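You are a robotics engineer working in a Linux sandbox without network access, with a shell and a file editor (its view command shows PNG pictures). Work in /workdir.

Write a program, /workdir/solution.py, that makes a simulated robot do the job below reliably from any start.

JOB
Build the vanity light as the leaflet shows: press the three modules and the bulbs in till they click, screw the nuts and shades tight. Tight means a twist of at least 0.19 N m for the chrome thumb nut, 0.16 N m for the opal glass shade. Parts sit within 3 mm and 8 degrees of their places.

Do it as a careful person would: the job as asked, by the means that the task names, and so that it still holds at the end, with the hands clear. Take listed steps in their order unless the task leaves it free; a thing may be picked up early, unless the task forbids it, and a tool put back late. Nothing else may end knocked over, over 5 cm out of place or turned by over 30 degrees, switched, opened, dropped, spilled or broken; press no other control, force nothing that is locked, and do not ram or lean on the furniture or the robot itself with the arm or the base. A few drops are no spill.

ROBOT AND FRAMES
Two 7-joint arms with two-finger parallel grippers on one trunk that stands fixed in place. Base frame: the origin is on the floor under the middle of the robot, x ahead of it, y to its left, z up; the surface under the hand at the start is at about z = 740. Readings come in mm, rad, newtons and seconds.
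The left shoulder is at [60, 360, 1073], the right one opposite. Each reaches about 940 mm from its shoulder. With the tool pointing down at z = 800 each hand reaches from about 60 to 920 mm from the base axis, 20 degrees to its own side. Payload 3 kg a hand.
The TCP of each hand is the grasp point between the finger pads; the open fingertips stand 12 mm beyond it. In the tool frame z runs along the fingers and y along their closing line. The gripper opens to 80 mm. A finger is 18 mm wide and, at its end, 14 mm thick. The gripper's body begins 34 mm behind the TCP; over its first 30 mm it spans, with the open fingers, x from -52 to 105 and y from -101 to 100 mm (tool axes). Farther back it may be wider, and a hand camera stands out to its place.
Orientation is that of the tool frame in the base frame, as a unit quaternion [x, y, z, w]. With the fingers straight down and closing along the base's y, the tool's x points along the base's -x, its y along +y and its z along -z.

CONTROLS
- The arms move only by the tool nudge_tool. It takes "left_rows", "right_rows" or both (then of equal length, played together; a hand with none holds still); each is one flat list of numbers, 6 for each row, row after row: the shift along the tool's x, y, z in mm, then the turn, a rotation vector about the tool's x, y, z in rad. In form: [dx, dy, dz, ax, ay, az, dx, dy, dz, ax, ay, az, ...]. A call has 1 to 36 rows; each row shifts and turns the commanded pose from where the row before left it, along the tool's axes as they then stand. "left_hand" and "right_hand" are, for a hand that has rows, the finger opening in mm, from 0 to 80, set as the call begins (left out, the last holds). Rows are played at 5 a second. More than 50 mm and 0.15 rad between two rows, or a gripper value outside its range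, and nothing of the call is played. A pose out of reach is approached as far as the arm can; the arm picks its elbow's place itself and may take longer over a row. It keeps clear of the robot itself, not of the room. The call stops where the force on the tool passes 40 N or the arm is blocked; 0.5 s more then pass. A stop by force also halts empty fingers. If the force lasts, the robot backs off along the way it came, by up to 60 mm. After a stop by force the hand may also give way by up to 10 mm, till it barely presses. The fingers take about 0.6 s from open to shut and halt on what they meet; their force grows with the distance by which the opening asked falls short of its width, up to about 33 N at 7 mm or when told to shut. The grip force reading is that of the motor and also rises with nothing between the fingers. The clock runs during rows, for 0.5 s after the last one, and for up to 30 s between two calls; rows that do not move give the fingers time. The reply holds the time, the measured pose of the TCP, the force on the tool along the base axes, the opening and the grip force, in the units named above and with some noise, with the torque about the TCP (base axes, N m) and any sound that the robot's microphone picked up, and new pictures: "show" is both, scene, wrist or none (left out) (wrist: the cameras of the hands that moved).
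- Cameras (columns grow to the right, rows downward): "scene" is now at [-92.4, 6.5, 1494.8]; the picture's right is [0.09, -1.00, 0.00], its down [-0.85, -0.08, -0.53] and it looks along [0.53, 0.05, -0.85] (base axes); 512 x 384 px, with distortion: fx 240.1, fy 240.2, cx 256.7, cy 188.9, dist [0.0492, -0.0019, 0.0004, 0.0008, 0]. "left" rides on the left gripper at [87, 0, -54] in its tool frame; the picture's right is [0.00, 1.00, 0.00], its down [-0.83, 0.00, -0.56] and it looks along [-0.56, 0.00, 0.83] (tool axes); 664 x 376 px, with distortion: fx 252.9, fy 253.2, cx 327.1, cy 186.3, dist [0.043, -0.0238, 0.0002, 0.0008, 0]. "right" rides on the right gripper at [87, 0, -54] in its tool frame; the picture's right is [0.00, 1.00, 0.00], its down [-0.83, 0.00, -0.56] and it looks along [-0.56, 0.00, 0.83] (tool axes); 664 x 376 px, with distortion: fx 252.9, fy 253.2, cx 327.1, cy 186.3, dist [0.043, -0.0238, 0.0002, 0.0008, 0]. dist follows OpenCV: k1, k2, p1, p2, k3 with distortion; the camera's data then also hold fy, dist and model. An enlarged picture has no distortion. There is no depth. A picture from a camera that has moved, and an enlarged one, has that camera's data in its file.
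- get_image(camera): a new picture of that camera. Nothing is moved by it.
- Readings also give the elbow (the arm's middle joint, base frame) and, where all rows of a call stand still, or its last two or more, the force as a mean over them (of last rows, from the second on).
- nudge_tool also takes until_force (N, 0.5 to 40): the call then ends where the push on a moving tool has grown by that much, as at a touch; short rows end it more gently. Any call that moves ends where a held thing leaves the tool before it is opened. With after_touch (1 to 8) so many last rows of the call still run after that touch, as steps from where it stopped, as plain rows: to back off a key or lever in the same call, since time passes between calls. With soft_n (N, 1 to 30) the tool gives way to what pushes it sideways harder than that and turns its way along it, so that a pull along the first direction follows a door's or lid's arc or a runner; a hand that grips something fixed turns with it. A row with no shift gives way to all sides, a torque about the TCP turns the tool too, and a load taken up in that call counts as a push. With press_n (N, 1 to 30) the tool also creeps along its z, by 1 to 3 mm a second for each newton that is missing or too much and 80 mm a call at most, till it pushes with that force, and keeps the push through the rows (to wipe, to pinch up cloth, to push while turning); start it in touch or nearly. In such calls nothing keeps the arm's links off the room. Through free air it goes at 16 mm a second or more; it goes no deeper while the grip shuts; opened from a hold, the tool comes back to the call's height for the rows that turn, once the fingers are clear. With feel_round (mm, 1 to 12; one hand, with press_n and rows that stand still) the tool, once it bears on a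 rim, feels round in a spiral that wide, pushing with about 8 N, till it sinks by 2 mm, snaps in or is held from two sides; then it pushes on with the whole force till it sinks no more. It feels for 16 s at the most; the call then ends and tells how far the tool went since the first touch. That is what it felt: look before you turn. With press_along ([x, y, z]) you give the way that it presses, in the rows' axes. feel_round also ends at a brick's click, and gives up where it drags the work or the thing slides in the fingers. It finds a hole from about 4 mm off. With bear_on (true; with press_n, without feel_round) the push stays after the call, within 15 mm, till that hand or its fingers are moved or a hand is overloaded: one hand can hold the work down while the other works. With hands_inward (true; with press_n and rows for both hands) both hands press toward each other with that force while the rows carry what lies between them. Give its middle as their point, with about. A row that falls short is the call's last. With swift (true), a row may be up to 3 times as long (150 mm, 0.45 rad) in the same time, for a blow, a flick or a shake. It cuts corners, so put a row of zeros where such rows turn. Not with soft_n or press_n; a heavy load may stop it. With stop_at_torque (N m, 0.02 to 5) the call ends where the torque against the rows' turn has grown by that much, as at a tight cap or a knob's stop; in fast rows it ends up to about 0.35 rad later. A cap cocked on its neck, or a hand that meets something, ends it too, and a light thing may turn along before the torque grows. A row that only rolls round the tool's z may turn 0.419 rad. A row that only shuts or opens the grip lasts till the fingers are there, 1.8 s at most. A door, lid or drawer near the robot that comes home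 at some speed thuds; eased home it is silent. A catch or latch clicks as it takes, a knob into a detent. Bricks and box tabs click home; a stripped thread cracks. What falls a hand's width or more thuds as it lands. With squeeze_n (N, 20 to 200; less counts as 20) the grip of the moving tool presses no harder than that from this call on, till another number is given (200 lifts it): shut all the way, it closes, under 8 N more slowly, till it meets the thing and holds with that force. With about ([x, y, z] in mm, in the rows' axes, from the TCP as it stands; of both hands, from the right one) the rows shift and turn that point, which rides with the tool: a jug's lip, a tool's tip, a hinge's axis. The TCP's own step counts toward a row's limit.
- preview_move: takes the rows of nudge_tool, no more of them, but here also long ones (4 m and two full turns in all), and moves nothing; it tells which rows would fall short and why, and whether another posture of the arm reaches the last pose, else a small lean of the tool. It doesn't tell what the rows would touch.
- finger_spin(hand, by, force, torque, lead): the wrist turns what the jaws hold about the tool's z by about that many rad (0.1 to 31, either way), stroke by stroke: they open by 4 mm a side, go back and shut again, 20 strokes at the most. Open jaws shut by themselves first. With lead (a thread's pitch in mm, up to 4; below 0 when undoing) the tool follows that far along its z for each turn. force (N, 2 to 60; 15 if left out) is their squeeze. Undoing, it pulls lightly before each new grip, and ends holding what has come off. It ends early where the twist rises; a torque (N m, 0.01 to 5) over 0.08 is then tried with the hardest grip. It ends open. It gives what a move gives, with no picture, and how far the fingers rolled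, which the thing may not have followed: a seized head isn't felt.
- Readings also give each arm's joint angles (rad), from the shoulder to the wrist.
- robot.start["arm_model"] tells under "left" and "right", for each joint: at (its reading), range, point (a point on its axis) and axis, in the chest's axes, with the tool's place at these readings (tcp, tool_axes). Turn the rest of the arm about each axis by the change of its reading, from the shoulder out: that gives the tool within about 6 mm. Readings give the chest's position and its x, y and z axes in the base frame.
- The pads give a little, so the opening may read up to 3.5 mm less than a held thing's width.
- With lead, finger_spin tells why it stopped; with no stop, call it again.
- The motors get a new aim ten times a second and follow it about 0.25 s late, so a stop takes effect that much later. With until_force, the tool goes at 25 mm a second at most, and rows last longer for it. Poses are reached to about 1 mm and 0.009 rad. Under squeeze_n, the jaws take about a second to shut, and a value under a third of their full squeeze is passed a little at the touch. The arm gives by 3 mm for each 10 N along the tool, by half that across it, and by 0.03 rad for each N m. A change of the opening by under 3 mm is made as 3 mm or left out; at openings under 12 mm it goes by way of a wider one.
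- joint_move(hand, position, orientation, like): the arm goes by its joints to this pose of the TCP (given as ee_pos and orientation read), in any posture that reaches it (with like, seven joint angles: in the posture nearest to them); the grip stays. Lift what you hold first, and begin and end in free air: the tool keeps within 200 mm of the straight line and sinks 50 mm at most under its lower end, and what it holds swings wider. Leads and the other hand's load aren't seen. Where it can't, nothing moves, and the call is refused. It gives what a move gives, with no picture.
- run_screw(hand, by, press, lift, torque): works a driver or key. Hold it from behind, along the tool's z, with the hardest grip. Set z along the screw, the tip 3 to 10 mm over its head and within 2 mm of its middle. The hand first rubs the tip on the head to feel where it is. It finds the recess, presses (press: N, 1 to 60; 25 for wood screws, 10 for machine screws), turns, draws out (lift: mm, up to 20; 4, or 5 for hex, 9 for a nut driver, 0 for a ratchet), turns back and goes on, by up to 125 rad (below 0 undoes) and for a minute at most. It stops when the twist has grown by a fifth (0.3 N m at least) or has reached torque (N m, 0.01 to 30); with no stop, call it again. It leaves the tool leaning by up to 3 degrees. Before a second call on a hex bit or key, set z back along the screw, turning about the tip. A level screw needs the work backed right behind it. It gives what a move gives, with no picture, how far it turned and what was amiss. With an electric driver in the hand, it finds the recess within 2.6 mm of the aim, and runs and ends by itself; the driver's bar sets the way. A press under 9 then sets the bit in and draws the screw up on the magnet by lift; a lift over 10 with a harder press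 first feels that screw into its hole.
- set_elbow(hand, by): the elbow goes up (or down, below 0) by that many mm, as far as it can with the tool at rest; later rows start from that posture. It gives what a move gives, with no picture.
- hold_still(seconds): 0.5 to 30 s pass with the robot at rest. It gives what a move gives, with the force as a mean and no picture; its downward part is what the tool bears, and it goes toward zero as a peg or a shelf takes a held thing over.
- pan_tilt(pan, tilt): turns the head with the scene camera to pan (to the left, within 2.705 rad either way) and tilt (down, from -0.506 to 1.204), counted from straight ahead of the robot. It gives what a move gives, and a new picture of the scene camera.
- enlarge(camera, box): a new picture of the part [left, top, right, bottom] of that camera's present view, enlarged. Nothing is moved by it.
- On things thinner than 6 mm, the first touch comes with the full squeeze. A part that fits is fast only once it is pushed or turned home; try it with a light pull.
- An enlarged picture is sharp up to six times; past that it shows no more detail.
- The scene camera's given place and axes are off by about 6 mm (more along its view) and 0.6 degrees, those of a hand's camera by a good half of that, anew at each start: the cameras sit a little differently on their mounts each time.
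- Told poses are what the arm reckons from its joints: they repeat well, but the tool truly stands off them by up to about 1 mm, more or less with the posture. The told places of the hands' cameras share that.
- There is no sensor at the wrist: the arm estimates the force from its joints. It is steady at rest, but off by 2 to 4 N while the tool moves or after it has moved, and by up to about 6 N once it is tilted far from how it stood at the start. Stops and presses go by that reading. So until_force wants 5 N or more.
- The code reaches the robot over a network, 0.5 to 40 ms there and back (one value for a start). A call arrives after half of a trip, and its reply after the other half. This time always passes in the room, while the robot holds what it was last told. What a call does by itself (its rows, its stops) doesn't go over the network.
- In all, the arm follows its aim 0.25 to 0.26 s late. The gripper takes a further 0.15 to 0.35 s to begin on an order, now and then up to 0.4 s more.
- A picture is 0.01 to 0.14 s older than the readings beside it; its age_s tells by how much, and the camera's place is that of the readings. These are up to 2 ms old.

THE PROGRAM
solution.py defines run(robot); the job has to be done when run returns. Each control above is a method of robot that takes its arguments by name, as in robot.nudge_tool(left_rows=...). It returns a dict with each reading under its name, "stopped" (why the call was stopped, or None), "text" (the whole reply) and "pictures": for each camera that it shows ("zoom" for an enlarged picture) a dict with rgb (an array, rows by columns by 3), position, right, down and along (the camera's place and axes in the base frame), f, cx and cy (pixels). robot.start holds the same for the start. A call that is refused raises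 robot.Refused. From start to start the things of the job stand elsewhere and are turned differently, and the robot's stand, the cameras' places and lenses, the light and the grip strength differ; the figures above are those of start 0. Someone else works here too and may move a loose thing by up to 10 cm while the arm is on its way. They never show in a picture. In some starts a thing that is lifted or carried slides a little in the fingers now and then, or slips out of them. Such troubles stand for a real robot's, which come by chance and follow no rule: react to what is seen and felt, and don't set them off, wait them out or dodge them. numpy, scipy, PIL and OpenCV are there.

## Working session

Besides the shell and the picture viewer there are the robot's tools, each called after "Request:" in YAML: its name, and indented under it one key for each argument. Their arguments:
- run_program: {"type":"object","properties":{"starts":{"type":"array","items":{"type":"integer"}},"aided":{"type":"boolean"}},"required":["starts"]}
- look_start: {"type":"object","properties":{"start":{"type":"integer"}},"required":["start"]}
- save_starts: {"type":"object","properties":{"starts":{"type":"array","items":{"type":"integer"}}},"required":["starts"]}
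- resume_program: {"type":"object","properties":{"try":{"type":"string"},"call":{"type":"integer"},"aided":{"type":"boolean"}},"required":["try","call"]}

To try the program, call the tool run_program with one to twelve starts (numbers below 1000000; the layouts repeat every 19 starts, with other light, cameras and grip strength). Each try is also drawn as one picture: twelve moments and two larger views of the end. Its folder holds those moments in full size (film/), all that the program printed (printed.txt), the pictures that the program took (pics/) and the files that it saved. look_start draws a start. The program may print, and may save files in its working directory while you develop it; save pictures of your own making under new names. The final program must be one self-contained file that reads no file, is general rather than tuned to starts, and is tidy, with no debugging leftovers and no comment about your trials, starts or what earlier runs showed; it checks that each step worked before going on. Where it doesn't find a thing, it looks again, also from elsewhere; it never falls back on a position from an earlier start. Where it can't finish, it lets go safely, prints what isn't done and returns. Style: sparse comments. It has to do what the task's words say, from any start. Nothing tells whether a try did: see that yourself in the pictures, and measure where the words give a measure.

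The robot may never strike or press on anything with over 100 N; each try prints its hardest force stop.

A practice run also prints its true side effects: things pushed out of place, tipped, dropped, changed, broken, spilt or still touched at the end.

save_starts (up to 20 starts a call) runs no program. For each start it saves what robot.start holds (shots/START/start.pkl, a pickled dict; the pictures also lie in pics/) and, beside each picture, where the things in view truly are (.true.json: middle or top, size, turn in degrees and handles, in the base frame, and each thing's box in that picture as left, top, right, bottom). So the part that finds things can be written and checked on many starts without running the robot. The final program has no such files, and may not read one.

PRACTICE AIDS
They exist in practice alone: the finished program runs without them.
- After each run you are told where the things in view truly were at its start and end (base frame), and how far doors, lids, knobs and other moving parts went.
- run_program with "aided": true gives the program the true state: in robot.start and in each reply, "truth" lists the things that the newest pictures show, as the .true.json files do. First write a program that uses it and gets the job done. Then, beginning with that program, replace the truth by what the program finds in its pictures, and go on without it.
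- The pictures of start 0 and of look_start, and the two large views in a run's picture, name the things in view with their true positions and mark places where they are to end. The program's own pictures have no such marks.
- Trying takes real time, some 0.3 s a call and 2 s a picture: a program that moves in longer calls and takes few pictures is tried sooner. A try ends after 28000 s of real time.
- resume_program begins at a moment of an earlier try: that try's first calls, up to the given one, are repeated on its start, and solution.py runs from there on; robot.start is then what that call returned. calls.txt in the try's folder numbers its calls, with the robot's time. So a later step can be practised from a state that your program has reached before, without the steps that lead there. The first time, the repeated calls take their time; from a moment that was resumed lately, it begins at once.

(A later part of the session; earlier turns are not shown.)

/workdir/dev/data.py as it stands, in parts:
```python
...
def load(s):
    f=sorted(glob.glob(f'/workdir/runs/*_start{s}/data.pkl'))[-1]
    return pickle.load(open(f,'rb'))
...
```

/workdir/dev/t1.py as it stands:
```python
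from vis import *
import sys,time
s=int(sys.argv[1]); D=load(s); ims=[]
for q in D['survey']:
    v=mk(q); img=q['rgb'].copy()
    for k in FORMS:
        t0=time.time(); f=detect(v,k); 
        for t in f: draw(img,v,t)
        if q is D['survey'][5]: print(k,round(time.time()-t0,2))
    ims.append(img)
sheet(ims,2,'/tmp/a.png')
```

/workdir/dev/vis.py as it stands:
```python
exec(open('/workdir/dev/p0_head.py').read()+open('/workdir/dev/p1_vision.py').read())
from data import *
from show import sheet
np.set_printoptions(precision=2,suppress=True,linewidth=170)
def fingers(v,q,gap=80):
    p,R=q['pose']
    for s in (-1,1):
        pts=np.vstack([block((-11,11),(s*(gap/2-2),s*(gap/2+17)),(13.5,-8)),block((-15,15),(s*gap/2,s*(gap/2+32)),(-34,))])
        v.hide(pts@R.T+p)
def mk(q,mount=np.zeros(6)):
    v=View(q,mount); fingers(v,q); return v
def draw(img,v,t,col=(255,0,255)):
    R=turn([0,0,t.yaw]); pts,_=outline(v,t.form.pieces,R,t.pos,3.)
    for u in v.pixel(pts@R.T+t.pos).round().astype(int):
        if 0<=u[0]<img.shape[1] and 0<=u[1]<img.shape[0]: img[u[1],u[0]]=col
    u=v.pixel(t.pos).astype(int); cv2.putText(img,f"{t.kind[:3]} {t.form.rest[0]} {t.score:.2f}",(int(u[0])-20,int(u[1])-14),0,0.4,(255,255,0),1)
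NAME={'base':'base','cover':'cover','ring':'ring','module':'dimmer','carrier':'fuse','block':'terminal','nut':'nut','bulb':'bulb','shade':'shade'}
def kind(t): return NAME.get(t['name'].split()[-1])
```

View /workdir/start0/pics/000_scene.png

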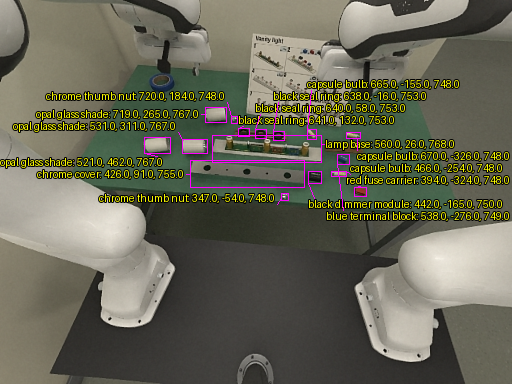

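```bash
cd /workdir/dev; cat lib1.py; for f in e6 e7 e8 e9 e10; do echo "## $f"; cat $f.py; done
```

```text
import numpy as np, cv2, math, pickle
from scipy.spatial.transform import Rotation as Rot
from PIL import Image
np.set_printoptions(precision=2,suppress=True,linewidth=150)
rad=math.radians
def rz(a): return Rot.from_rotvec([0,0,a]).as_matrix()
def rv(v): return Rot.from_rotvec(v).as_matrix()
def logr(R): return Rot.from_matrix(R).as_rotvec()
DOWN = np.diag([-1.,1,-1])
def down(yaw=0., tilt=0.):
    return rz(rad(yaw)) @ DOWN @ rv([0,-rad(tilt),0])
class Arm:
    def __init__(s,robot,h):
        s.r=robot; s.h=h; s.last=dict(robot.start); s.sync()
    def pose(s):
        return np.array(s.last[s.h+"_ee_pos"],float), Rot.from_quat(s.last[s.h+"_orientation"]).as_matrix()
    def sync(s): s.p,s.R=s.pose()
    def rep(s,tag,r):
        s.last.update(r); p,R=s.pose()
        extra={k:v for k,v in r.items() if not k.startswith(("left_","right_","chest","head","left joints","right joints")) and k not in("t","text","pictures","stopped","truth")}
        print(s.h[0],tag,"t",r["t"],p,"e",p-s.p,np.round(logr(s.R.T@R)*1000),"F",r[s.h+"_force"],"T",r[s.h+"_ft_torque"],"gap",r[s.h+"_finger_gap"],r[s.h+"_grip_force"],(r["stopped"] or "")[:70],{k:v for k,v in extra.items() if not k.startswith("stop")} or "")
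    def go(s,p,R=None,step=40.,turn=0.14,grip=None,rest=0,tag="go",**kw):
        if R is None: R=s.R
        p=np.array(p,float); w=logr(s.R.T@R)
        n=max(1,math.ceil(np.linalg.norm(p-s.p)/step),math.ceil(np.linalg.norm(w)/turn))
        rows=[]; Q=s.R
        for i in range(n):
            rows.append(np.r_[Q.T@(p-s.p)/n,w/n]); Q=Q@rv(w/n)
        rows+=[np.zeros(6)]*rest
        while rows:
            a={s.h+"_rows":[float(x) for r in rows[:36] for x in r]}
            if grip is not None: a[s.h+"_hand"]=grip
            r=s.r.nudge_tool(**a,**kw); rows=rows[36:]
            if r["stopped"]: break
        s.p,s.R=p,R
        s.rep(tag,r)
        if r["stopped"] or "press_n" in kw or "soft_n" in kw:
            m,_=s.pose(); s.p=s.p.copy(); s.p[2]=m[2]-0.35*max(0,r[s.h+"_force"][2]-1)
            if "feel_round" in kw or "soft_n" in kw: s.p[:2]=m[:2]
        elif rest>=2 and step>=20 and tag=="go" and np.linalg.norm(r[s.h+"_force"])<4: s.sync()
        return r
    def by(s,d,**kw): return s.go(s.p+np.array(d,float),**kw)
    def spin(s,**kw):
        r=s.r.finger_spin(hand=s.h,**kw); s.rep("spin",r); print("    ",[l for l in r["text"].split("\n") if not l.startswith(("left_","right_","chest","head","t:"))]); s.sync(); return r
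    def grip(s,g,**kw): return s.go(s.p,grip=g,tag="grip",**kw)
    def zoom(s,P,half,name):
        p,R=s.pose(); C=p+R@[87,0,-54.]; d=R.T@(np.array(P)-C)
        z=d@[-.563,0,.8266]; u=327+253*d[1]/z; v=186+253*(d@[-.8266,0,-.563])/z
        w=min(330,max(56,half*253/z)); hh=w*376/664
        u=np.clip(u,w,664-w); v=np.clip(v,hh,376-hh)
        r=s.r.enlarge(camera=s.h,box=[float(x) for x in (u-w,v-hh,u+w,v+hh)]); q=r["pictures"]["zoom"]
        q["pose"]=(p,R); Image.fromarray(q["rgb"]).save(name+".png"); pickle.dump(q,open(name+".pkl","wb"))
        if "truth" in r: print("  truth",[(t["name"],t["centre"],t["yaw"],t["tilt"]) for t in (r["truth"]["things"] if isinstance(r["truth"],dict) else r["truth"]) if np.linalg.norm(np.array(t["centre"])-P)<45])
        return q
B0=np.array([559.83,25.64,0]); E=np.array([2.07,149.98,0]); E/=np.linalg.norm(E); BY=math.degrees(math.atan2(E[1],E[0]))
def at(u,z): return B0+E*u+[0,0,z]
## e6
def run(robot):
    L=Arm(robot,"left"); A=Arm(robot,"right")
    L.go([450,400,1000],down())
    def module(P,yaw,u,byaw,w,name):
        A.go([P[0],P[1],860],down(yaw),grip=w+16,rest=1)
        A.go([P[0],P[1],764],down(yaw),step=20,rest=2)
        A.grip(0,rest=4)
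        A.by([0,0,80],step=20)
        A.go(at(u,845),down(byaw),rest=1)
        A.go(at(u,782),step=10,rest=2)
        A.go(at(u,760),step=2,until_force=6,tag="touch")
        for i in range(3): A.by([0,0,-3.5],step=1.2,tag="press")
        A.by([0,0,9],step=3)
        A.grip(w+12,rest=3)
        A.go(at(u,860),step=20)
        A.zoom(at(u,760),45,name+"_after")
    module([442,-165],85,42,BY-180,30,"dim")
    module([538,-276],62,-108,BY,24,"term")
    # fuse: label faces -x (yaw -14 deg)
    d=np.array([math.cos(rad(-14)),math.sin(rad(-14)),0])
    P=np.array([394,-324,748.])
    R=down(-14,28)
    A.go(P+[0,0,100],R,grip=50)
    A.go(P+[0,0,7]-d*3,R,step=20,rest=2); A.zoom(P,40,"fuse_pre")
    A.grip(0,rest=4)
    A.by([0,0,60],step=20)
    A.go([400,-324,800],down(0,-45),rest=1); A.zoom(A.p,40,"fuse_rot")
    A.go([400,-324,765],step=10,rest=1)
    A.go([400,-324,745],step=2,until_force=6,tag="touch")
    A.grip(50,rest=3); A.zoom(A.p,40,"fuse_down")
    A.by([0,0,80],step=20)
    r=robot.get_image(camera="right"); t=[t for t in r["truth"] if "fuse" in t["name"]][0] if isinstance(r["truth"],list) else [t for t in r["truth"]["things"] if "fuse" in t["name"]][0]
    print(t)
    module(t["centre"],(t["yaw"]+90)%180-90 if 0 else t["yaw"]%180,-42,BY,16,"fuse")
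    # cover
    A.go([426,91,880],down(89),grip=80,rest=1)
    A.go([426,91,770],step=20,rest=2)
    A.grip(0,rest=4)
    A.by([0,0,80],step=15,rest=3); A.zoom(A.p,80,"cover_held")
    A.go(at(0,850),down(BY),step=20,rest=2)
    A.go(at(0,830),step=5,rest=2); A.zoom(A.p,80,"cover_over")
    A.go(at(0,765),step=4,until_force=6,tag="touch"); A.zoom(A.p,80,"cover_touch")
    A.by([0,0,-3.5],step=1.2,tag="press"); A.by([0,0,3.5])
    A.grip(80,rest=3); A.go(at(0,900),step=20); A.zoom(at(0,774),100,"cover_after")
    A.go(at(-70,860),down(0,20)); A.zoom(at(-70,780),30,"stud")
    # nut
    A.go([347,-54,860],down(0),grip=42,rest=1)
    A.go([347,-54,754],step=20,rest=2); A.grip(0,rest=4)
    A.by([0,0,70],step=20,rest=1); A.zoom(A.p,30,"nut_held")
    A.go(at(-70,825),down(0),rest=1)
    A.go(at(-70,805),step=5,rest=2); A.zoom(A.p,30,"nut_over")
    A.go(at(-70,780),step=2,until_force=6,tag="touch"); A.zoom(A.p,30,"nut_touch")
    for i in range(4):
        A.spin(by=6.28,force=15,torque=0.25,lead=1.5); A.zoom(A.p,30,"nut_spin%d"%i)
    A.by([0,0,80],step=20)
## e7
def run(robot):
    L=Arm(robot,"left"); A=Arm(robot,"right")
    def truth(name,P):
        r=robot.get_image(camera="right"); T=r["truth"] if isinstance(r["truth"],list) else r["truth"]["things"]
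        print([(t["name"],t["centre"],t["yaw"],t["tilt"]) for t in T if name in t["name"]])
    A.go([347,-54,880],down(0),grip=42,rest=1)
    A.go([347,-54,800],down(90),rest=1)
    A.go([347,-54,754],down(90),step=20,rest=2); A.grip(0,rest=4); A.grip(40,rest=3)
    p=A.pose()[0]
    A.go(p+[0,0,3],down(0),rest=2); A.go(p,down(0),rest=2); A.grip(0,rest=4); print("offset x",A.pose()[0]-p)
    A.by([0,0,70],step=20,rest=1); A.zoom(A.p,30,"nut_held")
    S=at(-70,0)+[-0.3,0,0]
    A.go(S+[0,0,825],down(0),rest=1)
    A.go(S+[0,0,812],down(0),step=5,rest=2);A.go(S+[0,0,807],down(0),step=5,rest=2)
    A.go(S+[0,0,780],down(0),step=2,until_force=6,tag="touch"); A.zoom(A.p,30,"nut_touch")
    A.go(A.p,press_n=10,feel_round=3,rest=4,tag="feel"); A.zoom(A.p,30,"nut_feel")
    for i in range(3):
        A.go(A.p,A.R@rz(1.0),turn=0.2,press_n=5,stop_at_torque=0.25,tag="turn")
    A.zoom(A.p,30,"nut_turn")
    A.sync()
    for i in range(5):
        r=A.spin(by=9,force=15,torque=0.25,lead=1.5); A.zoom(A.p,30,"nut_spin%d"%i)
        if r["stopped"]: break
    A.by([0,0,80],step=20)
    A.zoom(at(-70,780),40,"nut_end")
## e8
def run(robot):
    L=Arm(robot,"left"); A=Arm(robot,"right")
    def servo(a,P,R,z0,n,dz=2.5):
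        a.go([P[0],P[1],z0],R,step=10,tag="sv")
        for i in range(n):
            m,Q=a.pose(); e=np.array([P[0],P[1],0])-m; e[2]=0
            a.go(a.p+e*0.8+[0,0,-dz],a.R@rv(0.6*logr(Q.T@R)),step=dz/2+.3,tag="sv"); print("      err",(a.pose()[0]-[P[0],P[1],0])[:2],np.round(1000*logr(R.T@a.pose()[1])))
    A.go([600,-16,880],down(0),grip=60,rest=2)
    A.go([638.4,-16,860],down(0),rest=2)
    servo(A,[638.4,-16],down(0),778,8)
    A.go([A.p[0],A.p[1],759.5],step=5,rest=1,tag="dn")
    A.grip(46,rest=3); A.grip(42,rest=3); A.zoom(A.p,40,"ring_42"); A.grip(39,rest=3); A.zoom(A.p,40,"ring_39")
    A.by([0,0,70],step=20); A.zoom(A.p,40,"ring_held")
    A.go(at(0,830),down(0),rest=2)
    servo(A,at(0,0),down(0),820,3)
    A.go([A.p[0],A.p[1],780],step=3,until_force=6,tag="touch"); A.zoom(A.p,40,"ring_on")
    A.grip(56,rest=3); A.by([0,0,80],step=20); A.zoom(at(0,780),40,"ring_after")
    # bulb
    A.go([466,-254,880],down(-89),grip=34,rest=2)
    A.go([466,-246,754.5],down(-89),step=20,rest=2)
    A.grip(0,rest=4)
    A.by([0,0,120],step=30)
    A.go([450,-100,950],down(0))
    H=np.array([450,0,960.]); R1=down(90,45); R2=down(-90,45)
    A.go(H,R1,rest=2); A.go(H,R1,rest=2,step=5)
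    G=H+R1@[-27,0,6]
    L.go(G-R2[:,2]*60,R2,grip=34,rest=2)
    L.go(G,R2,step=12,rest=2)
    L.grip(0,rest=4)
    A.grip(34,rest=3)
    A.by(-R1[:,2]*60,step=20)
    A.go([450,-300,1000],down(0))
    S=np.array([561.1,25.44,0])
    L.go(S+[0,0,900],down(BY-180),rest=2)
    L.zoom(L.p+[0,0,-15],45,"b_held")
    servo(L,S,down(BY-180),860,3)
    L.zoom(L.p+[0,0,-35],45,"b_over")
    L.go([L.p[0],L.p[1],810],step=2,until_force=6,tag="touch"); L.zoom(L.p+[0,0,-30],40,"b_touch")
    L.go(L.p,press_n=8,feel_round=3,rest=4,tag="feel"); L.zoom(L.p+[0,0,-30],40,"b_feel")
    for i in range(3): L.by([0,0,-3],step=1.2,tag="press")
    L.zoom(L.p+[0,0,-30],40,"b_press")
    L.by([0,0,9],step=3); L.grip(36,rest=3); L.by([0,0,70],step=20); L.zoom(at(0,810),50,"b_after")
    # shade at 531,311, collar toward -y
    P=np.array([531,311,767.]); a=np.array([math.cos(rad(-83)),math.sin(rad(-83)),0])
    R=down(-83,20); G=P-a*22+[0,0,3]
    L.go(G+[0,0,120],R,grip=80,rest=2)
    L.go(G,R,step=20,rest=2); L.zoom(P,60,"s_pre")
    L.grip(0,rest=4)
    L.by([0,0,130],step=20,rest=1); L.zoom(L.p,60,"s_held")
    L.go([420,200,900],down(-120,-70),rest=2); L.zoom(L.p,60,"s_rot")
    L.go([420,200,815],down(-120,-70),step=20,rest=2)
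    L.go([420,200,790],step=2,until_force=6,tag="touch"); L.zoom(L.p,60,"s_touch")
    L.grip(80,rest=3); L.by(-L.R[:,2]*50+[0,0,30],step=15); L.zoom([420,200,780],60,"s_stand")
    L.go([420,200,900],down(0),rest=2); L.zoom([420,200,790],60,"s_top")
## e9
def run(robot):
    L=Arm(robot,"left"); A=Arm(robot,"right")
    P=np.array([423,205,0.])
    L.go(P+[0,0,860],down(90),grip=80,rest=2)
    L.go(P+[0,0,815],down(90),step=20,rest=2); L.grip(0,rest=4); L.grip(70,rest=3)
    p=L.pose()[0]
    L.go(p,down(0),rest=2); L.grip(0,rest=4)
    L.by([0,0,125],step=20,rest=2); L.zoom(L.p,50,"s_held")
    S=np.array([561.1,25.44,0])
    L.go(S+[0,0,940],down(0),rest=2)
    L.go(S+[0,0,885],down(0),step=20,rest=2); L.zoom(L.p,50,"s_over")
    L.go(S+[0,0,845],down(0),step=2,until_force=6,tag="touch"); L.zoom(L.p,50,"s_touch")
    L.go(L.p,press_n=8,feel_round=3,rest=4,tag="feel"); L.zoom(L.p,50,"s_feel")
    L.sync()
    for i in range(5):
        r=L.spin(by=6.28,force=15,torque=0.2,lead=2); L.zoom(L.p,50,"s_spin%d"%i)
        if r["stopped"]: break
    for tq in (0.2,0.3,0.4,0.55,0.8):
        print("torque",tq); r=L.spin(by=1.5,force=15,torque=tq,lead=2); L.zoom(at(0,826),50,"s_t")
        if "heard" in r: break
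    L.by([0,0,100],step=20); L.go([450,300,1000],down(0))
    A.go(at(-75,880),down(0),grip=40,rest=2); A.go(at(-75,790),down(0),step=20,rest=2);A.zoom(at(-75,784),50,"n_t")
## e10
def run(robot):
    L=Arm(robot,"left"); A=Arm(robot,"right")
    A.go([330,-480,1050],0); L.go([450,360,950],0)
    def preview(a,ways):
        rows=[]; q,Q,y0,t0=a.p,a.R,a.yaw,a.tilt
        for p,y,t in ways:
            n=max(1,math.ceil(max(abs(y-y0),abs(t-t0))/45)); p0=q
            for k in np.linspace(0,1,n+1)[1:]:
                b=p0+k*(np.array(p)-p0); B=frame(y0+k*(y-y0),t0+k*(t-t0)); rows+=list(np.r_[Q.T@(b-q),logr(Q.T@B)]); q,Q=b,B
            y0,t0=y,t
        r=robot.preview_move(**{a.h+"_rows":[float(x) for x in rows]})
        if "every row is in reach" in r["text"]: return "  ok"
        import re
        m=re.search(r"joint (\d)",r["text"])
        return "  j"+m.group(1) if m else " str" if "stretch" in r["text"] else "body" if "body" in r["text"] else "   ?"
    print("   "+" ".join("%4d"%y for y in range(-210,121,30)))
    for tilt,z in ((-70,804),(-45,760),(28,757),(0,754)):
        print("tilt",tilt)
        for rr in (260,340,440,540,640,720):
            az=-15; P=np.array([60+rr*math.cos(rad(az)),360+rr*math.sin(rad(az)),z])
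            print(rr," ".join(preview(L,[(P+[0,0,80],y+az,tilt),(P,y+az,tilt)]) for y in range(-210,121,30)))
    print(robot.preview_move(left_rows=[0,0,0,0,0,2.9])["text"])
```

```bash
cd /workdir; ls shots/0/pics; python3 - <<'E'
import json,glob
for s in range(19):
    T={}
    for f in glob.glob(f'shots/{s}/pics/*.true.json'):
        d=json.load(open(f)); d=d['things'] if isinstance(d,dict) else d
        for t in d: T[t['name'],tuple(t['centre'])]=t
    N={'base':'B','cover':'C','ring':'r','module':'D','carrier':'F','block':'T','nut':'n','bulb':'b','shade':'s'}
    o=sorted(f"{N.get(t['name'].split()[-1],t['name'])}({t['centre'][0]:.0f},{t['centre'][1]:.0f}"+(f",{t['yaw']:.0f})" if N.get(t['name'].split()[-1],'x') in 'BCDFTbs' else ')') for t in T.values() if 'ring' not in t['name'])
    print(s,' '.join(o))
print(list(T.values())[0])
E
```

```text
000_left.json
000_left.png
000_left.true.json
000_right.json
000_right.png
000_right.true.json
000_scene.json
000_scene.png
000_scene.true.json
0 B(560,26,-91) C(426,91,-91) D(442,-165,-95) F(394,-324,-104) T(538,-276,62) b(466,-254,-89) b(665,-155,-144) b(670,-326,73) n(347,-54) n(720,184) s(521,462,107) s(531,311,-83) s(719,265,107)
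1 B(508,-33,-91) C(371,-100,-86) D(712,-383,-91) F(622,-403,118) T(470,-288,-52) b(440,-134,-41) b(513,-521,-114) b(600,-305,-34) n(349,-529) n(447,246) s(404,345,53) s(612,293,163) s(616,163,-64)
2 B(656,48,-95) C(534,77,-95) D(523,-197,-179) F(496,-361,-51) T(817,-277,-111) b(439,-125,-107) b(444,-180,54) b(588,-251,-96) n(590,355) n(793,-168) s(507,380,153) s(688,354,-12) s(845,381,-19)
3 B(543,9,-95) C(402,-12,-89) D(673,-440,110) F(394,-425,124) T(517,-409,-91) b(515,-264,-164) b(629,-149,-70) b(664,-223,14) n(672,-311) n(685,335) s(567,318,0) s(619,433,-169) s(772,274,78)
4 B(551,-102,-92) C(411,-63,77) D(676,-398,-119) F(463,-543,64) T(394,-515,66) b(416,-398,89) b(607,-582,-106) b(648,-308,-122) n(410,-326) n(669,86) s(495,262,106) s(726,294,134) s(811,143,-50)
5 B(528,10,-92) C(440,0,-90) D(447,-349,-111) F(383,-132,95) T(641,-144,83) b(532,-414,0) b(667,-227,26) b(673,-377,122) n(383,-5) n(513,-363) s(401,328,-84) s(580,422,36) s(652,206,-164)
6 B(525,-45,-90) C(374,-81,-88) D(429,-398,-16) F(632,-406,55) T(439,-326,37) b(347,-452,66) b(458,-163,-92) b(492,-352,-85) n(309,42) n(559,-524) s(533,369,38) s(686,211,-46) s(713,311,178)
7 B(455,50,-90) C(314,33,74) D(400,-373,-166) F(404,-213,-28) T(300,-355,-50) b(242,-298,-64) b(365,-270,-136) b(463,-275,-151) n(446,-449) n(745,304) s(280,300,178) s(388,442,141) s(489,361,91)
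8 B(616,66,-91) C(511,88,-91) D(453,-203,78) F(483,-279,168) T(440,-131,179) b(571,-206,19) b(618,-400,156) b(743,-128,-6) n(508,-229) n(547,502) s(493,404,109) s(670,381,138) s(745,214,61)
9 B(603,117,-91) C(513,59,-89) D(770,-249,59) F(423,-150,158) T(582,-374,105) b(420,-301,-79) b(473,-213,-153) b(517,-274,-51) n(414,-22) n(443,184) s(619,438,-86) s(722,417,43) s(742,250,-32)
10 B(670,-51,-92) C(547,-83,98) D(522,-370,-178) F(760,-215,-62) T(460,-290,-88) b(494,-430,17) b(624,-368,-127) b(845,-368,165) n(456,-169) n(774,259) s(527,221,-126) s(579,420,177) s(660,382,-15)
11 B(647,-58,-89) C(558,-71,-91) D(478,-292,34) F(638,-405,-142) T(816,-472,118) b(489,-459,162) b(575,-457,-121) b(740,-249,130) n(601,-541) n(805,80) s(529,366,-84) s(604,224,163) s(711,289,-98)
12 B(546,86,-89) C(430,116,91) D(370,-385,179) F(368,-191,53) T(707,-421,-99) b(459,-391,84) b(612,-111,-87) b(698,-275,38) n(501,340) n(672,-105) s(526,478,118) s(661,242,-45) s(675,447,-126)
13 B(516,72,-92) C(392,73,87) D(346,-409,34) F(622,-308,42) T(330,-271,36) b(368,-185,-118) b(437,-402,48) b(641,-410,81) n(318,191) n(619,-170) s(334,354,-79) s(532,499,34) s(633,362,37)
14 B(534,33,-89) C(380,199,-94) D(404,-141,-55) F(655,-363,57) T(376,-350,-135) b(461,-419,-46) b(595,-230,18) b(659,-417,-177) n(391,-58) n(626,300) s(509,377,50) s(647,388,22) s(687,206,-91)
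15 B(548,23,-91) C(450,-2,-89) D(370,-62,46) F(675,-307,-41) T(715,-214,104) b(498,-263,-149) b(531,-424,-39) b(640,-354,52) n(386,-315) n(436,273) s(532,357,3) s(685,217,128) s(816,284,68)
16 B(532,-7,-86) C(400,66,-93) D(644,-198,-38) F(446,-384,50) T(662,-449,-146) b(408,-284,-63) b(498,-281,-29) b(734,-239,173) n(601,433) n(748,-299) s(428,392,53) s(550,283,-77) s(669,244,-151)
17 B(551,49,-94) C(457,56,-89) D(370,-91,168) F(398,-289,-52) T(432,-423,-113) b(452,-221,-148) b(683,-263,-14) b(703,29,-43) n(544,368) n(591,-444) s(470,430,67) s(583,473,28) s(701,247,91)
18 B(589,112,-88) C(504,84,-90) D(566,-299,-138) F(487,-288,-126) T(543,-216,118) b(432,-3,-76) b(687,-86,11) b(761,-104,-112) n(490,-162) n(693,241) s(495,422,-106) s(631,483,-162) s(687,360,-102)
{'name': 'lamp base', 'centre': [589.0, 112.0, 768.0], 'size': [440.0, 70.0, 57.0], 'yaw': -88.0, 'tilt': 0, 'foot_top_z': [740.0, 797.0], 'box': [-22, 67, 319, 134]}
```

```bash
cd /workdir/dev; python3 t1.py 26; ls ../runs/011_start0 ../runs/012_start0 ../runs/010_start0| head -80; cat ../runs/011_start0/printed.txt | cut -c1-230 | head -120
```

```text
base 1.36
cover 1.3
shade 0.29
bulb 0.35
ring 0.05
terminal 0.22
fuse 0.26
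dimmer 0.3
nut 0.03
../runs/010_start0:
calls.txt
film
film.png
nut_end.pkl
nut_end.png
nut_feel.pkl
nut_feel.png
nut_held.pkl
nut_held.png
nut_spin0.pkl
nut_spin0.png
nut_spin1.pkl
nut_spin1.png
nut_spin2.pkl
nut_spin2.png
nut_spin3.pkl
nut_spin3.png
nut_touch.pkl
nut_touch.png
nut_turn.pkl
nut_turn.png
pics
printed.txt
solution.py

../runs/011_start0:
b_after.pkl
b_after.png
b_feel.pkl
b_feel.png
b_held.pkl
b_held.png
b_over.pkl
b_over.png
b_press.pkl
b_press.png
b_touch.pkl
b_touch.png
calls.txt
film
film.png
pics
printed.txt
ring_39.pkl
ring_39.png
ring_42.pkl
ring_42.png
ring_after.pkl
ring_after.png
ring_held.pkl
ring_held.png
ring_on.pkl
ring_on.png
s_held.pkl
s_held.png
s_pre.pkl
s_pre.png
s_rot.pkl
s_rot.png
s_stand.pkl
s_stand.png
s_top.pkl
s_top.png
s_touch.pkl
s_touch.png
solution.py

../runs/012_start0:
calls.txt
film
film.png
n_t.pkl
n_t.png
pics
printed.txt
s_feel.pkl
s_feel.png
s_held.pkl
s_held.png
r go t 321.6 [600.  -15.8 879.9] e [ 0.   0.2 -0.1] [4. 2. 4.] F [0.4, 0.3, -0.4] T [-0.09, 0.1, -0.04] gap 59.8 0.0  
r go t 322.9 [638.2 -16.3 859.8] e [-0.2 -0.3 -0.2] [-6. -4. -6.] F [0.7, 0.5, 0.0] T [-0.09, 0.09, 0.02] gap 59.8 0.1  
r sv t 325.2 [638.8 -15.5 778.2] e [0.4 0.5 0.2] [6. 6. 2.] F [0.9, 0.0, 0.7] T [-0.22, 0.13, 0.05] gap 59.8 0.0  
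r sv t 326.1 [637.9 -16.6 776.1] e [-0.18 -0.2   0.6 ] [4. 6. 3.] F [1.1, 0.1, 0.7] T [-0.17, 0.16, 0.05] gap 59.8 0.1  
      err [-0.5 -0.6] [0. 2. 2.]
r sv t 327.0 [638.1 -16.  773.1] e [-0.38 -0.08  0.1 ] [4. 7. 4.] F [1.2, -0.3, 0.7] T [-0.14, 0.17, 0.09] gap 59.8 0.0  
      err [-0.3  0. ] [0. 2. 2.]
r sv t 327.9 [638.3 -15.9 770.3] e [-0.42  0.02 -0.2 ] [4. 8. 6.] F [0.4, -0.4, 0.4] T [-0.15, 0.03, 0.14] gap 59.8 0.2  
      err [-0.1  0.1] [0. 2. 2.]
r sv t 328.8 [638.5 -15.7 768. ] e [-0.3  0.3  0. ] [4. 9. 7.] F [0.6, 0.4, 1.1] T [-0.25, 0.08, 0.1] gap 59.8 0.1  
      err [0.1 0.3] [0. 2. 2.]
r sv t 329.7 [638.3 -15.4 765.8] e [-0.42  0.84  0.3 ] [ 4. 10.  8.] F [0.6, 0.5, -0.1] T [-0.22, 0.05, 0.12] gap 59.8 0.1  
      err [-0.1  0.6] [0. 2. 2.]
r sv t 330.6 [638.3 -16.  763.7] e [-0.5   0.72  0.7 ] [4. 6. 3.] F [2.6, 0.7, 0.5] T [-0.21, 0.27, 0.1] gap 59.8 0.1  
      err [-0.1  0. ] [ 0. -4. -4.]
r sv t 331.5 [638.3 -15.9 761. ] e [-0.58  0.82  0.5 ] [4. 3. 1.] F [1.2, 1.4, 0.8] T [-0.29, 0.13, 0.12] gap 59.8 0.1  
      err [-0.1  0.1] [ 0. -4. -4.]
r sv t 332.4 [638.9 -16.  760.9] e [-0.06  0.8   2.9 ] [4. 1. 6.] F [0.4, 2.2, 4.4] T [-0.38, 0.22, 0.14] gap 59.8 0.0  
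      err [0.5 0. ] [ 0. -4.  4.]
r dn t 333.4 [638.8 -16.  760.9] e [-0.16  0.8   1.4 ] [ 4. -1.  6.] F [2.2, 1.5, 2.7] T [-0.33, 0.18, 0.15] gap 59.8 0.0  
r grip t 334.2 [638.4 -16.  760.9] e [-0.56  0.8   1.4 ] [2. 7. 6.] F [1.0, 0.9, -0.3] T [-0.21, 0.15, 0.13] gap 56.7 0.1 stopped in row 1 (right hand): the force on the tool passed its limit  
r grip t 335.9 [638.2 -15.9 761.3] e [-0.76  0.9   0.4 ] [2. 7. 6.] F [1.2, 0.2, 0.3] T [-0.14, 0.2, 0.11] gap 42.2 2.3  
  truth [('black seal ring', [639.0, -16.0, 753.0], -91.0, 0)]
r grip t 338.0 [638.2 -15.9 761.3] e [-0.76  0.9   0.4 ] [4. 7. 6.] F [1.1, 0.2, -0.4] T [-0.14, 0.2, 0.1] gap 38.1 2.5  
  truth [('black seal ring', [639.0, -16.0, 753.0], -91.0, 0)]
r go t 339.5 [638.7 -15.8 830.4] e [-0.26  1.   -0.5 ] [4. 7. 6.] F [0.3, 0.7, 0.0] T [-0.12, 0.1, -0.02] gap 38.1 2.2  
  truth [('black seal ring', [640.0, -16.0, 822.0], -91.0, 0)]
r go t 341.2 [559.8  27.6 830.9] e [-0.03  1.96  0.9 ] [0. 8. 6.] F [0.2, 1.1, -1.6] T [-0.12, 0.02, -0.04] gap 38.1 2.3  
r sv t 342.1 [560.   25.5 819.6] e [ 0.17 -0.14 -0.4 ] [6. 0. 6.] F [0.9, 0.2, 0.6] T [-0.16, 0.14, -0.01] gap 38.1 2.6  
r sv t 343.0 [559.9  25.8 817.2] e [ 0.21  0.05 -0.3 ] [ 2.  0. -0.] F [1.8, -0.8, -0.2] T [-0.06, 0.2, -0.06] gap 38.1 2.3  
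      err [0.07 0.16] [-2.  0. -4.]
r sv t 343.9 [560.3  24.9 814.6] e [ 0.66 -0.72 -0.4 ] [ 0.  0. -3.] F [1.0, -1.0, -0.8] T [0.02, 0.12, -0.02] gap 38.1 2.4  
      err [ 0.47 -0.74] [-2.  0. -4.]
r sv t 344.8 [559.1  25.9 812. ] e [-0.16 -0.32 -0.5 ] [ 1. -0.  5.] F [0.9, 0.1, 0.1] T [-0.09, 0.14, -0.01] gap 38.1 2.4  
      err [-0.73  0.26] [0. 0. 6.]
r touch t 346.1 [559.2  25.6 808.1] e [-0.06 -0.62 28.1 ] [ 1. -0.  5.] F [2.0, -0.6, -0.3] T [-0.05, 0.22, -0.04] gap 38.1 1.9 stopped in row 4 (right hand): the force on the tool changed by as muc 
  truth [('lamp base', [560.0, 26.0, 768.0], -91.0, 0), ('black seal ring', [560.0, 26.0, 803.0], -92.0, 1)]
r grip t 348.0 [559.4  25.6 808.1] e [ 0.14 -0.62  0.  ] [ 1. -0.  5.] F [2.1, -0.5, -0.5] T [-0.06, 0.22, -0.03] gap 56.1 0.1  
r go t 349.3 [559.4  25.8 888.4] e [ 0.14 -0.42  0.3 ] [ 1. -0.  5.] F [1.2, 0.5, -1.9] T [-0.13, 0.1, 0.06] gap 56.1 0.1  
  truth [('lamp base', [560.0, 26.0, 768.0], -91.0, 0), ('chrome cover', [560.0, 26.0, 761.0], -91.0, 0), ('black seal ring', [559.0, 26.0, 780.0], -90.0, 0)]
r go t 352.8 [ 466.  -253.7  881.2] e [0.  0.3 1.2] [ 0.  0. -5.] F [1.1, 2.5, 0.3] T [-0.25, 0.13, -0.1] gap 34.1 0.1  
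r go t 355.1 [ 465.9 -246.8  753.8] e [-0.1 -0.8 -0.7] [0. 0. 3.] F [0.2, 1.0, 0.0] T [-0.21, 0.04, 0.04] gap 34.1 0.1  
r grip t 357.0 [ 465.9 -246.8  753.8] e [0. 0. 0.] [0. 0. 0.] F [0.3, 1.0, -0.1] T [-0.21, 0.05, 0.03] gap 15.5 33.3  
r go t 358.3 [ 465.8 -246.5  874.3] e [-0.1  0.3  0.5] [0. 0. 0.] F [0.5, -0.2, -1.8] T [-0.16, 0.05, -0.11] gap 15.5 32.6  
r go t 361.2 [450.7 -99.6 950.3] e [0.7 0.4 0.3] [6. 2. 8.] F [0.2, 0.1, -1.8] T [-0.07, -0.02, 0.0] gap 15.5 33.0  
r go t 364.7 [451.1   0.3 959.9] e [ 1.1  0.3 -0.1] [ 5. -3.  7.] F [0.1, -1.5, -0.3] T [-0.18, -0.07, -0.05] gap 15.5 32.9  
r go t 365.8 [449.1  -0.1 959.9] e [-0.9 -0.1 -0.1] [-2.  7. -1.] F [-0.7, -1.5, -0.7] T [-0.13, -0.07, -0.09] gap 15.5 33.4  
l go t 369.3 [ 449.9   65.5 1017.2] e [-0.1  -0.26 -0.08] [3. 2. 0.] F [-0.8, 0.0, -0.6] T [-0.14, -0.11, -0.12] gap 34.4 0.1  
l go t 371.3 [449.7  23.3 974.5] e [-0.3  -0.03 -0.35] [-5. -3. -1.] F [-1.8, 0.3, -0.6] T [-0.25, -0.18, -0.13] gap 34.4 0.0  
l grip t 373.2 [449.6  23.3 974.6] e [-0.4  -0.03 -0.25] [-6. -1. -0.] F [-2.4, 0.2, -0.4] T [-0.22, -0.13, -0.14] gap 14.6 32.6  
r grip t 374.9 [449.3   0.1 959.9] e [-0.7  0.1 -0.1] [-2.  7. -1.] F [0.2, -1.0, 0.7] T [-0.23, 0.05, 0.07] gap 33.5 0.1  
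r go t 376.2 [ 449.3  -42.1 1002.3] e [-0.7   0.33 -0.13] [-2.  7. -1.] F [-0.4, -1.0, 0.3] T [0.01, -0.02, -0.14] gap 33.5 0.1  
r go t 379.4 [ 451.1 -300.1 1000.9] e [ 1.1 -0.1  0.9] [ 4. -6. -4.] F [1.3, 1.4, -0.7] T [-0.2, 0.2, 0.0] gap 33.5 0.1  
l go t 381.6 [561.8  25.6 900.2] e [0.7  0.16 0.2 ] [-4. -1. -5.] F [0.2, -0.4, -0.2] T [0.01, -0.07, -0.09] gap 14.6 33.1  
  truth [('capsule bulb', [561.0, 25.0, 881.0], -90.0, 2)]
l sv t 383.2 [561.2  25.4 860.3] e [ 0.1  -0.04  0.3 ] [-3. -3.  2.] F [-1.6, -0.7, 0.3] T [0.0, -0.26, -0.02] gap 14.6 33.3  
l sv t 384.1 [561.   25.1 857.5] e [-0.02 -0.37  0.  ] [ 4. -5.  4.] F [-1.4, -0.6, -0.2] T [-0.04, -0.13, -0.02] gap 14.6 32.9  
      err [-0.1  -0.34] [ 6. -3.  3.]
l sv t 385.0 [560.6  25.9 855.3] e [-0.5   0.16  0.3 ] [ 7. -6.  5.] F [-1.8, -0.4, -0.2] T [-0.05, -0.18, 0.0] gap 14.6 32.9  
      err [-0.5   0.46] [ 6. -3.  2.]
l sv t 385.9 [560.9  24.8 852.7] e [-0.6  -0.58  0.2 ] [ 5. -2.  2.] F [-1.1, -0.7, -0.6] T [0.07, -0.09, 0.02] gap 14.6 33.3  
      err [-0.2  -0.64] [ 0.  3. -2.]
  truth [('black seal ring', [559.0, 26.0, 780.0], -90.0, 0), ('capsule bulb', [561.0, 24.0, 834.0], -90.0, 1)]
l touch t 388.5 [561.   25.9 840.1] e [-0.5   0.52 30.1 ] [ 5. -2.  2.] F [-0.8, -0.2, -0.6] T [-0.04, -0.22, -0.06] gap 14.6 33.0 stopped in row 10 (left hand): the force on the tool changed by as muc 
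  truth [('lamp base', [560.0, 26.0, 768.0], -91.0, 0), ('black seal ring', [559.0, 26.0, 780.0], -90.0, 0), ('capsule bulb', [561.0, 26.0, 821.0], -90.0, 1)]
l feel t 391.3 [560.4  26.2 835.2] e [-1.1   0.82 -4.9 ] [1. 2. 2.] F [-1.0, 0.3, -0.2] T [-0.14, -0.22, -0.08] gap 14.6 33.4 stopped in row 5 (left hand): it sank and bears again, or is held from {'the left tool went since the fi
  truth [('lamp base', [560.0, 26.0, 768.0], -91.0, 0), ('chrome cover', [560.0, 26.0, 761.0], -91.0, 0), ('black seal ring', [559.0, 26.0, 780.0], -90.0, 0), ('capsule bulb', [560.0, 26.0, 816.0], -90.0, 1)]
l press t 392.5 [560.6  26.  835.1] e [ 0.2 -0.2  2.9] [1. 2. 2.] F [-2.4, 1.8, 5.6] T [-0.09, -0.16, -0.07] gap 14.6 32.2  
l press t 393.6 [560.8  25.9 835. ] e [ 0.4 -0.3  5.8] [1. 2. 2.] F [-4.7, 3.5, 12.2] T [-0.02, -0.1, -0.09] gap 14.6 33.2  
l press t 394.8 [561.   25.4 834.8] e [ 0.6 -0.8  8.6] [1. 2. 2.] F [-6.4, 4.5, 18.7] T [0.0, -0.02, -0.09] gap 14.6 33.0  
  truth [('lamp base', [560.0, 26.0, 768.0], -91.0, 0), ('chrome cover', [560.0, 26.0, 761.0], -91.0, 0), ('black seal ring', [559.0, 26.0, 780.0], -90.0, 0), ('capsule bulb', [560.0, 25.0, 816.0], -90.0, 1)]
l go t 396.0 [560.7  25.9 835.1] e [ 0.3 -0.3 -0.1] [1. 2. 2.] F [-0.5, 0.1, -0.8] T [-0.13, -0.22, -0.07] gap 14.6 32.8  
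l grip t 397.7 [560.7  25.9 835.1] e [ 0.3 -0.3 -0.1] [1. 2. 2.] F [-0.6, 0.1, -1.3] T [-0.11, -0.21, -0.07] gap 35.6 0.0  
l go t 399.2 [560.9  26.3 905.1] e [ 0.5  0.1 -0.1] [1. 2. 2.] F [-0.1, -0.7, -1.0] T [-0.09, -0.12, -0.17] gap 35.6 0.1  
  truth [('lamp base', [560.0, 26.0, 768.0], -91.0, 0), ('black seal ring', [559.0, 26.0, 780.0], -90.0, 0), ('capsule bulb', [560.0, 26.0, 816.0], -90.0, 0)]
l go t 401.9 [528.6 333.  888.9] e [ 0.28  0.16 -1.1 ] [ 1. -4. -3.] F [-0.1, -1.9, -0.4] T [0.01, -0.04, -0.16] gap 80.0 0.1  
l go t 404.0 [530.5 333.9 774.2] e [2.18 1.06 4.2 ] [-12.  38.   3.] F [-0.9, -1.9, 13.3] T [1.42, -0.01, -0.12] gap 80.0 0.0  
  truth [('opal glass shade', [531.0, 311.0, 767.0], -83.0, 90)]
l grip t 406.2 [530.  333.6 773.8] e [1.68 0.76 3.8 ] [-12.  41.   5.] F [-0.5, -2.0, 13.9] T [1.49, -0.01, -0.12] gap 53.6 32.7  
l go t 408.3 [528.8 332.4 900.1] e [ 0.48 -0.44  0.1 ] [0. 0. 1.] F [0.1, 0.3, -1.2] T [-0.07, -0.04, -0.2] gap 53.6 33.2  
  truth [('opal glass shade', [531.0, 309.0, 894.0], 94.0, 92)]
l go t 411.8 [419.7 199.8 900.6] e [-0.3 -0.2  0.6] [-3.  0.  2.] F [-1.0, 0.7, -2.7] T [-0.08, -0.22, -0.11] gap 53.6 32.9  
  truth [('opal glass shade', [422.0, 205.0, 877.0], -120.0, 3)]
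l go t 413.9 [419.9 200.3 814.7] e [-0.1  0.3 -0.3] [-4.  1.  1.] F [0.2, 1.1, -2.3] T [-0.05, -0.22, -0.03] gap 53.6 33.0  
l touch t 415.8 [420.5 200.  806.6] e [ 0.5  0.  16.6] [ 3.  1. -1.] F [0.0, 1.3, -2.1] T [-0.02, -0.19, -0.09] gap 53.6 32.7 stopped in row 7 (left hand): the force on the tool changed by as much 
  truth [('opal glass shade', [423.0, 205.0, 783.0], -120.0, 2)]
l grip t 417.6 [420.5 200.  806.7] e [0.5 0.  0.1] [ 3.  1. -1.] F [-0.2, 1.2, -1.9] T [-0.02, -0.15, -0.07] gap 79.7 0.1  
l go t 419.1 [396.8 159.  853.9] e [ 0.48 -0.39  0.27] [0. 0. 0.] F [-0.3, 1.2, -1.5] T [-0.05, -0.3, -0.2] gap 79.7 0.1  
  truth [('opal glass shade', [422.0, 205.0, 782.0], -120.0, 0)]
l go t 423.6 [420.3 200.1 899.7] e [ 0.3  0.1 -0.3] [ 0. -2. -6.] F [0.2, 0.0, -0.6] T [-0.09, -0.12, 0.02] gap 79.7 0.0  
  truth [('opal glass shade', [422.0, 205.0, 782.0], -120.0, 0)]
```

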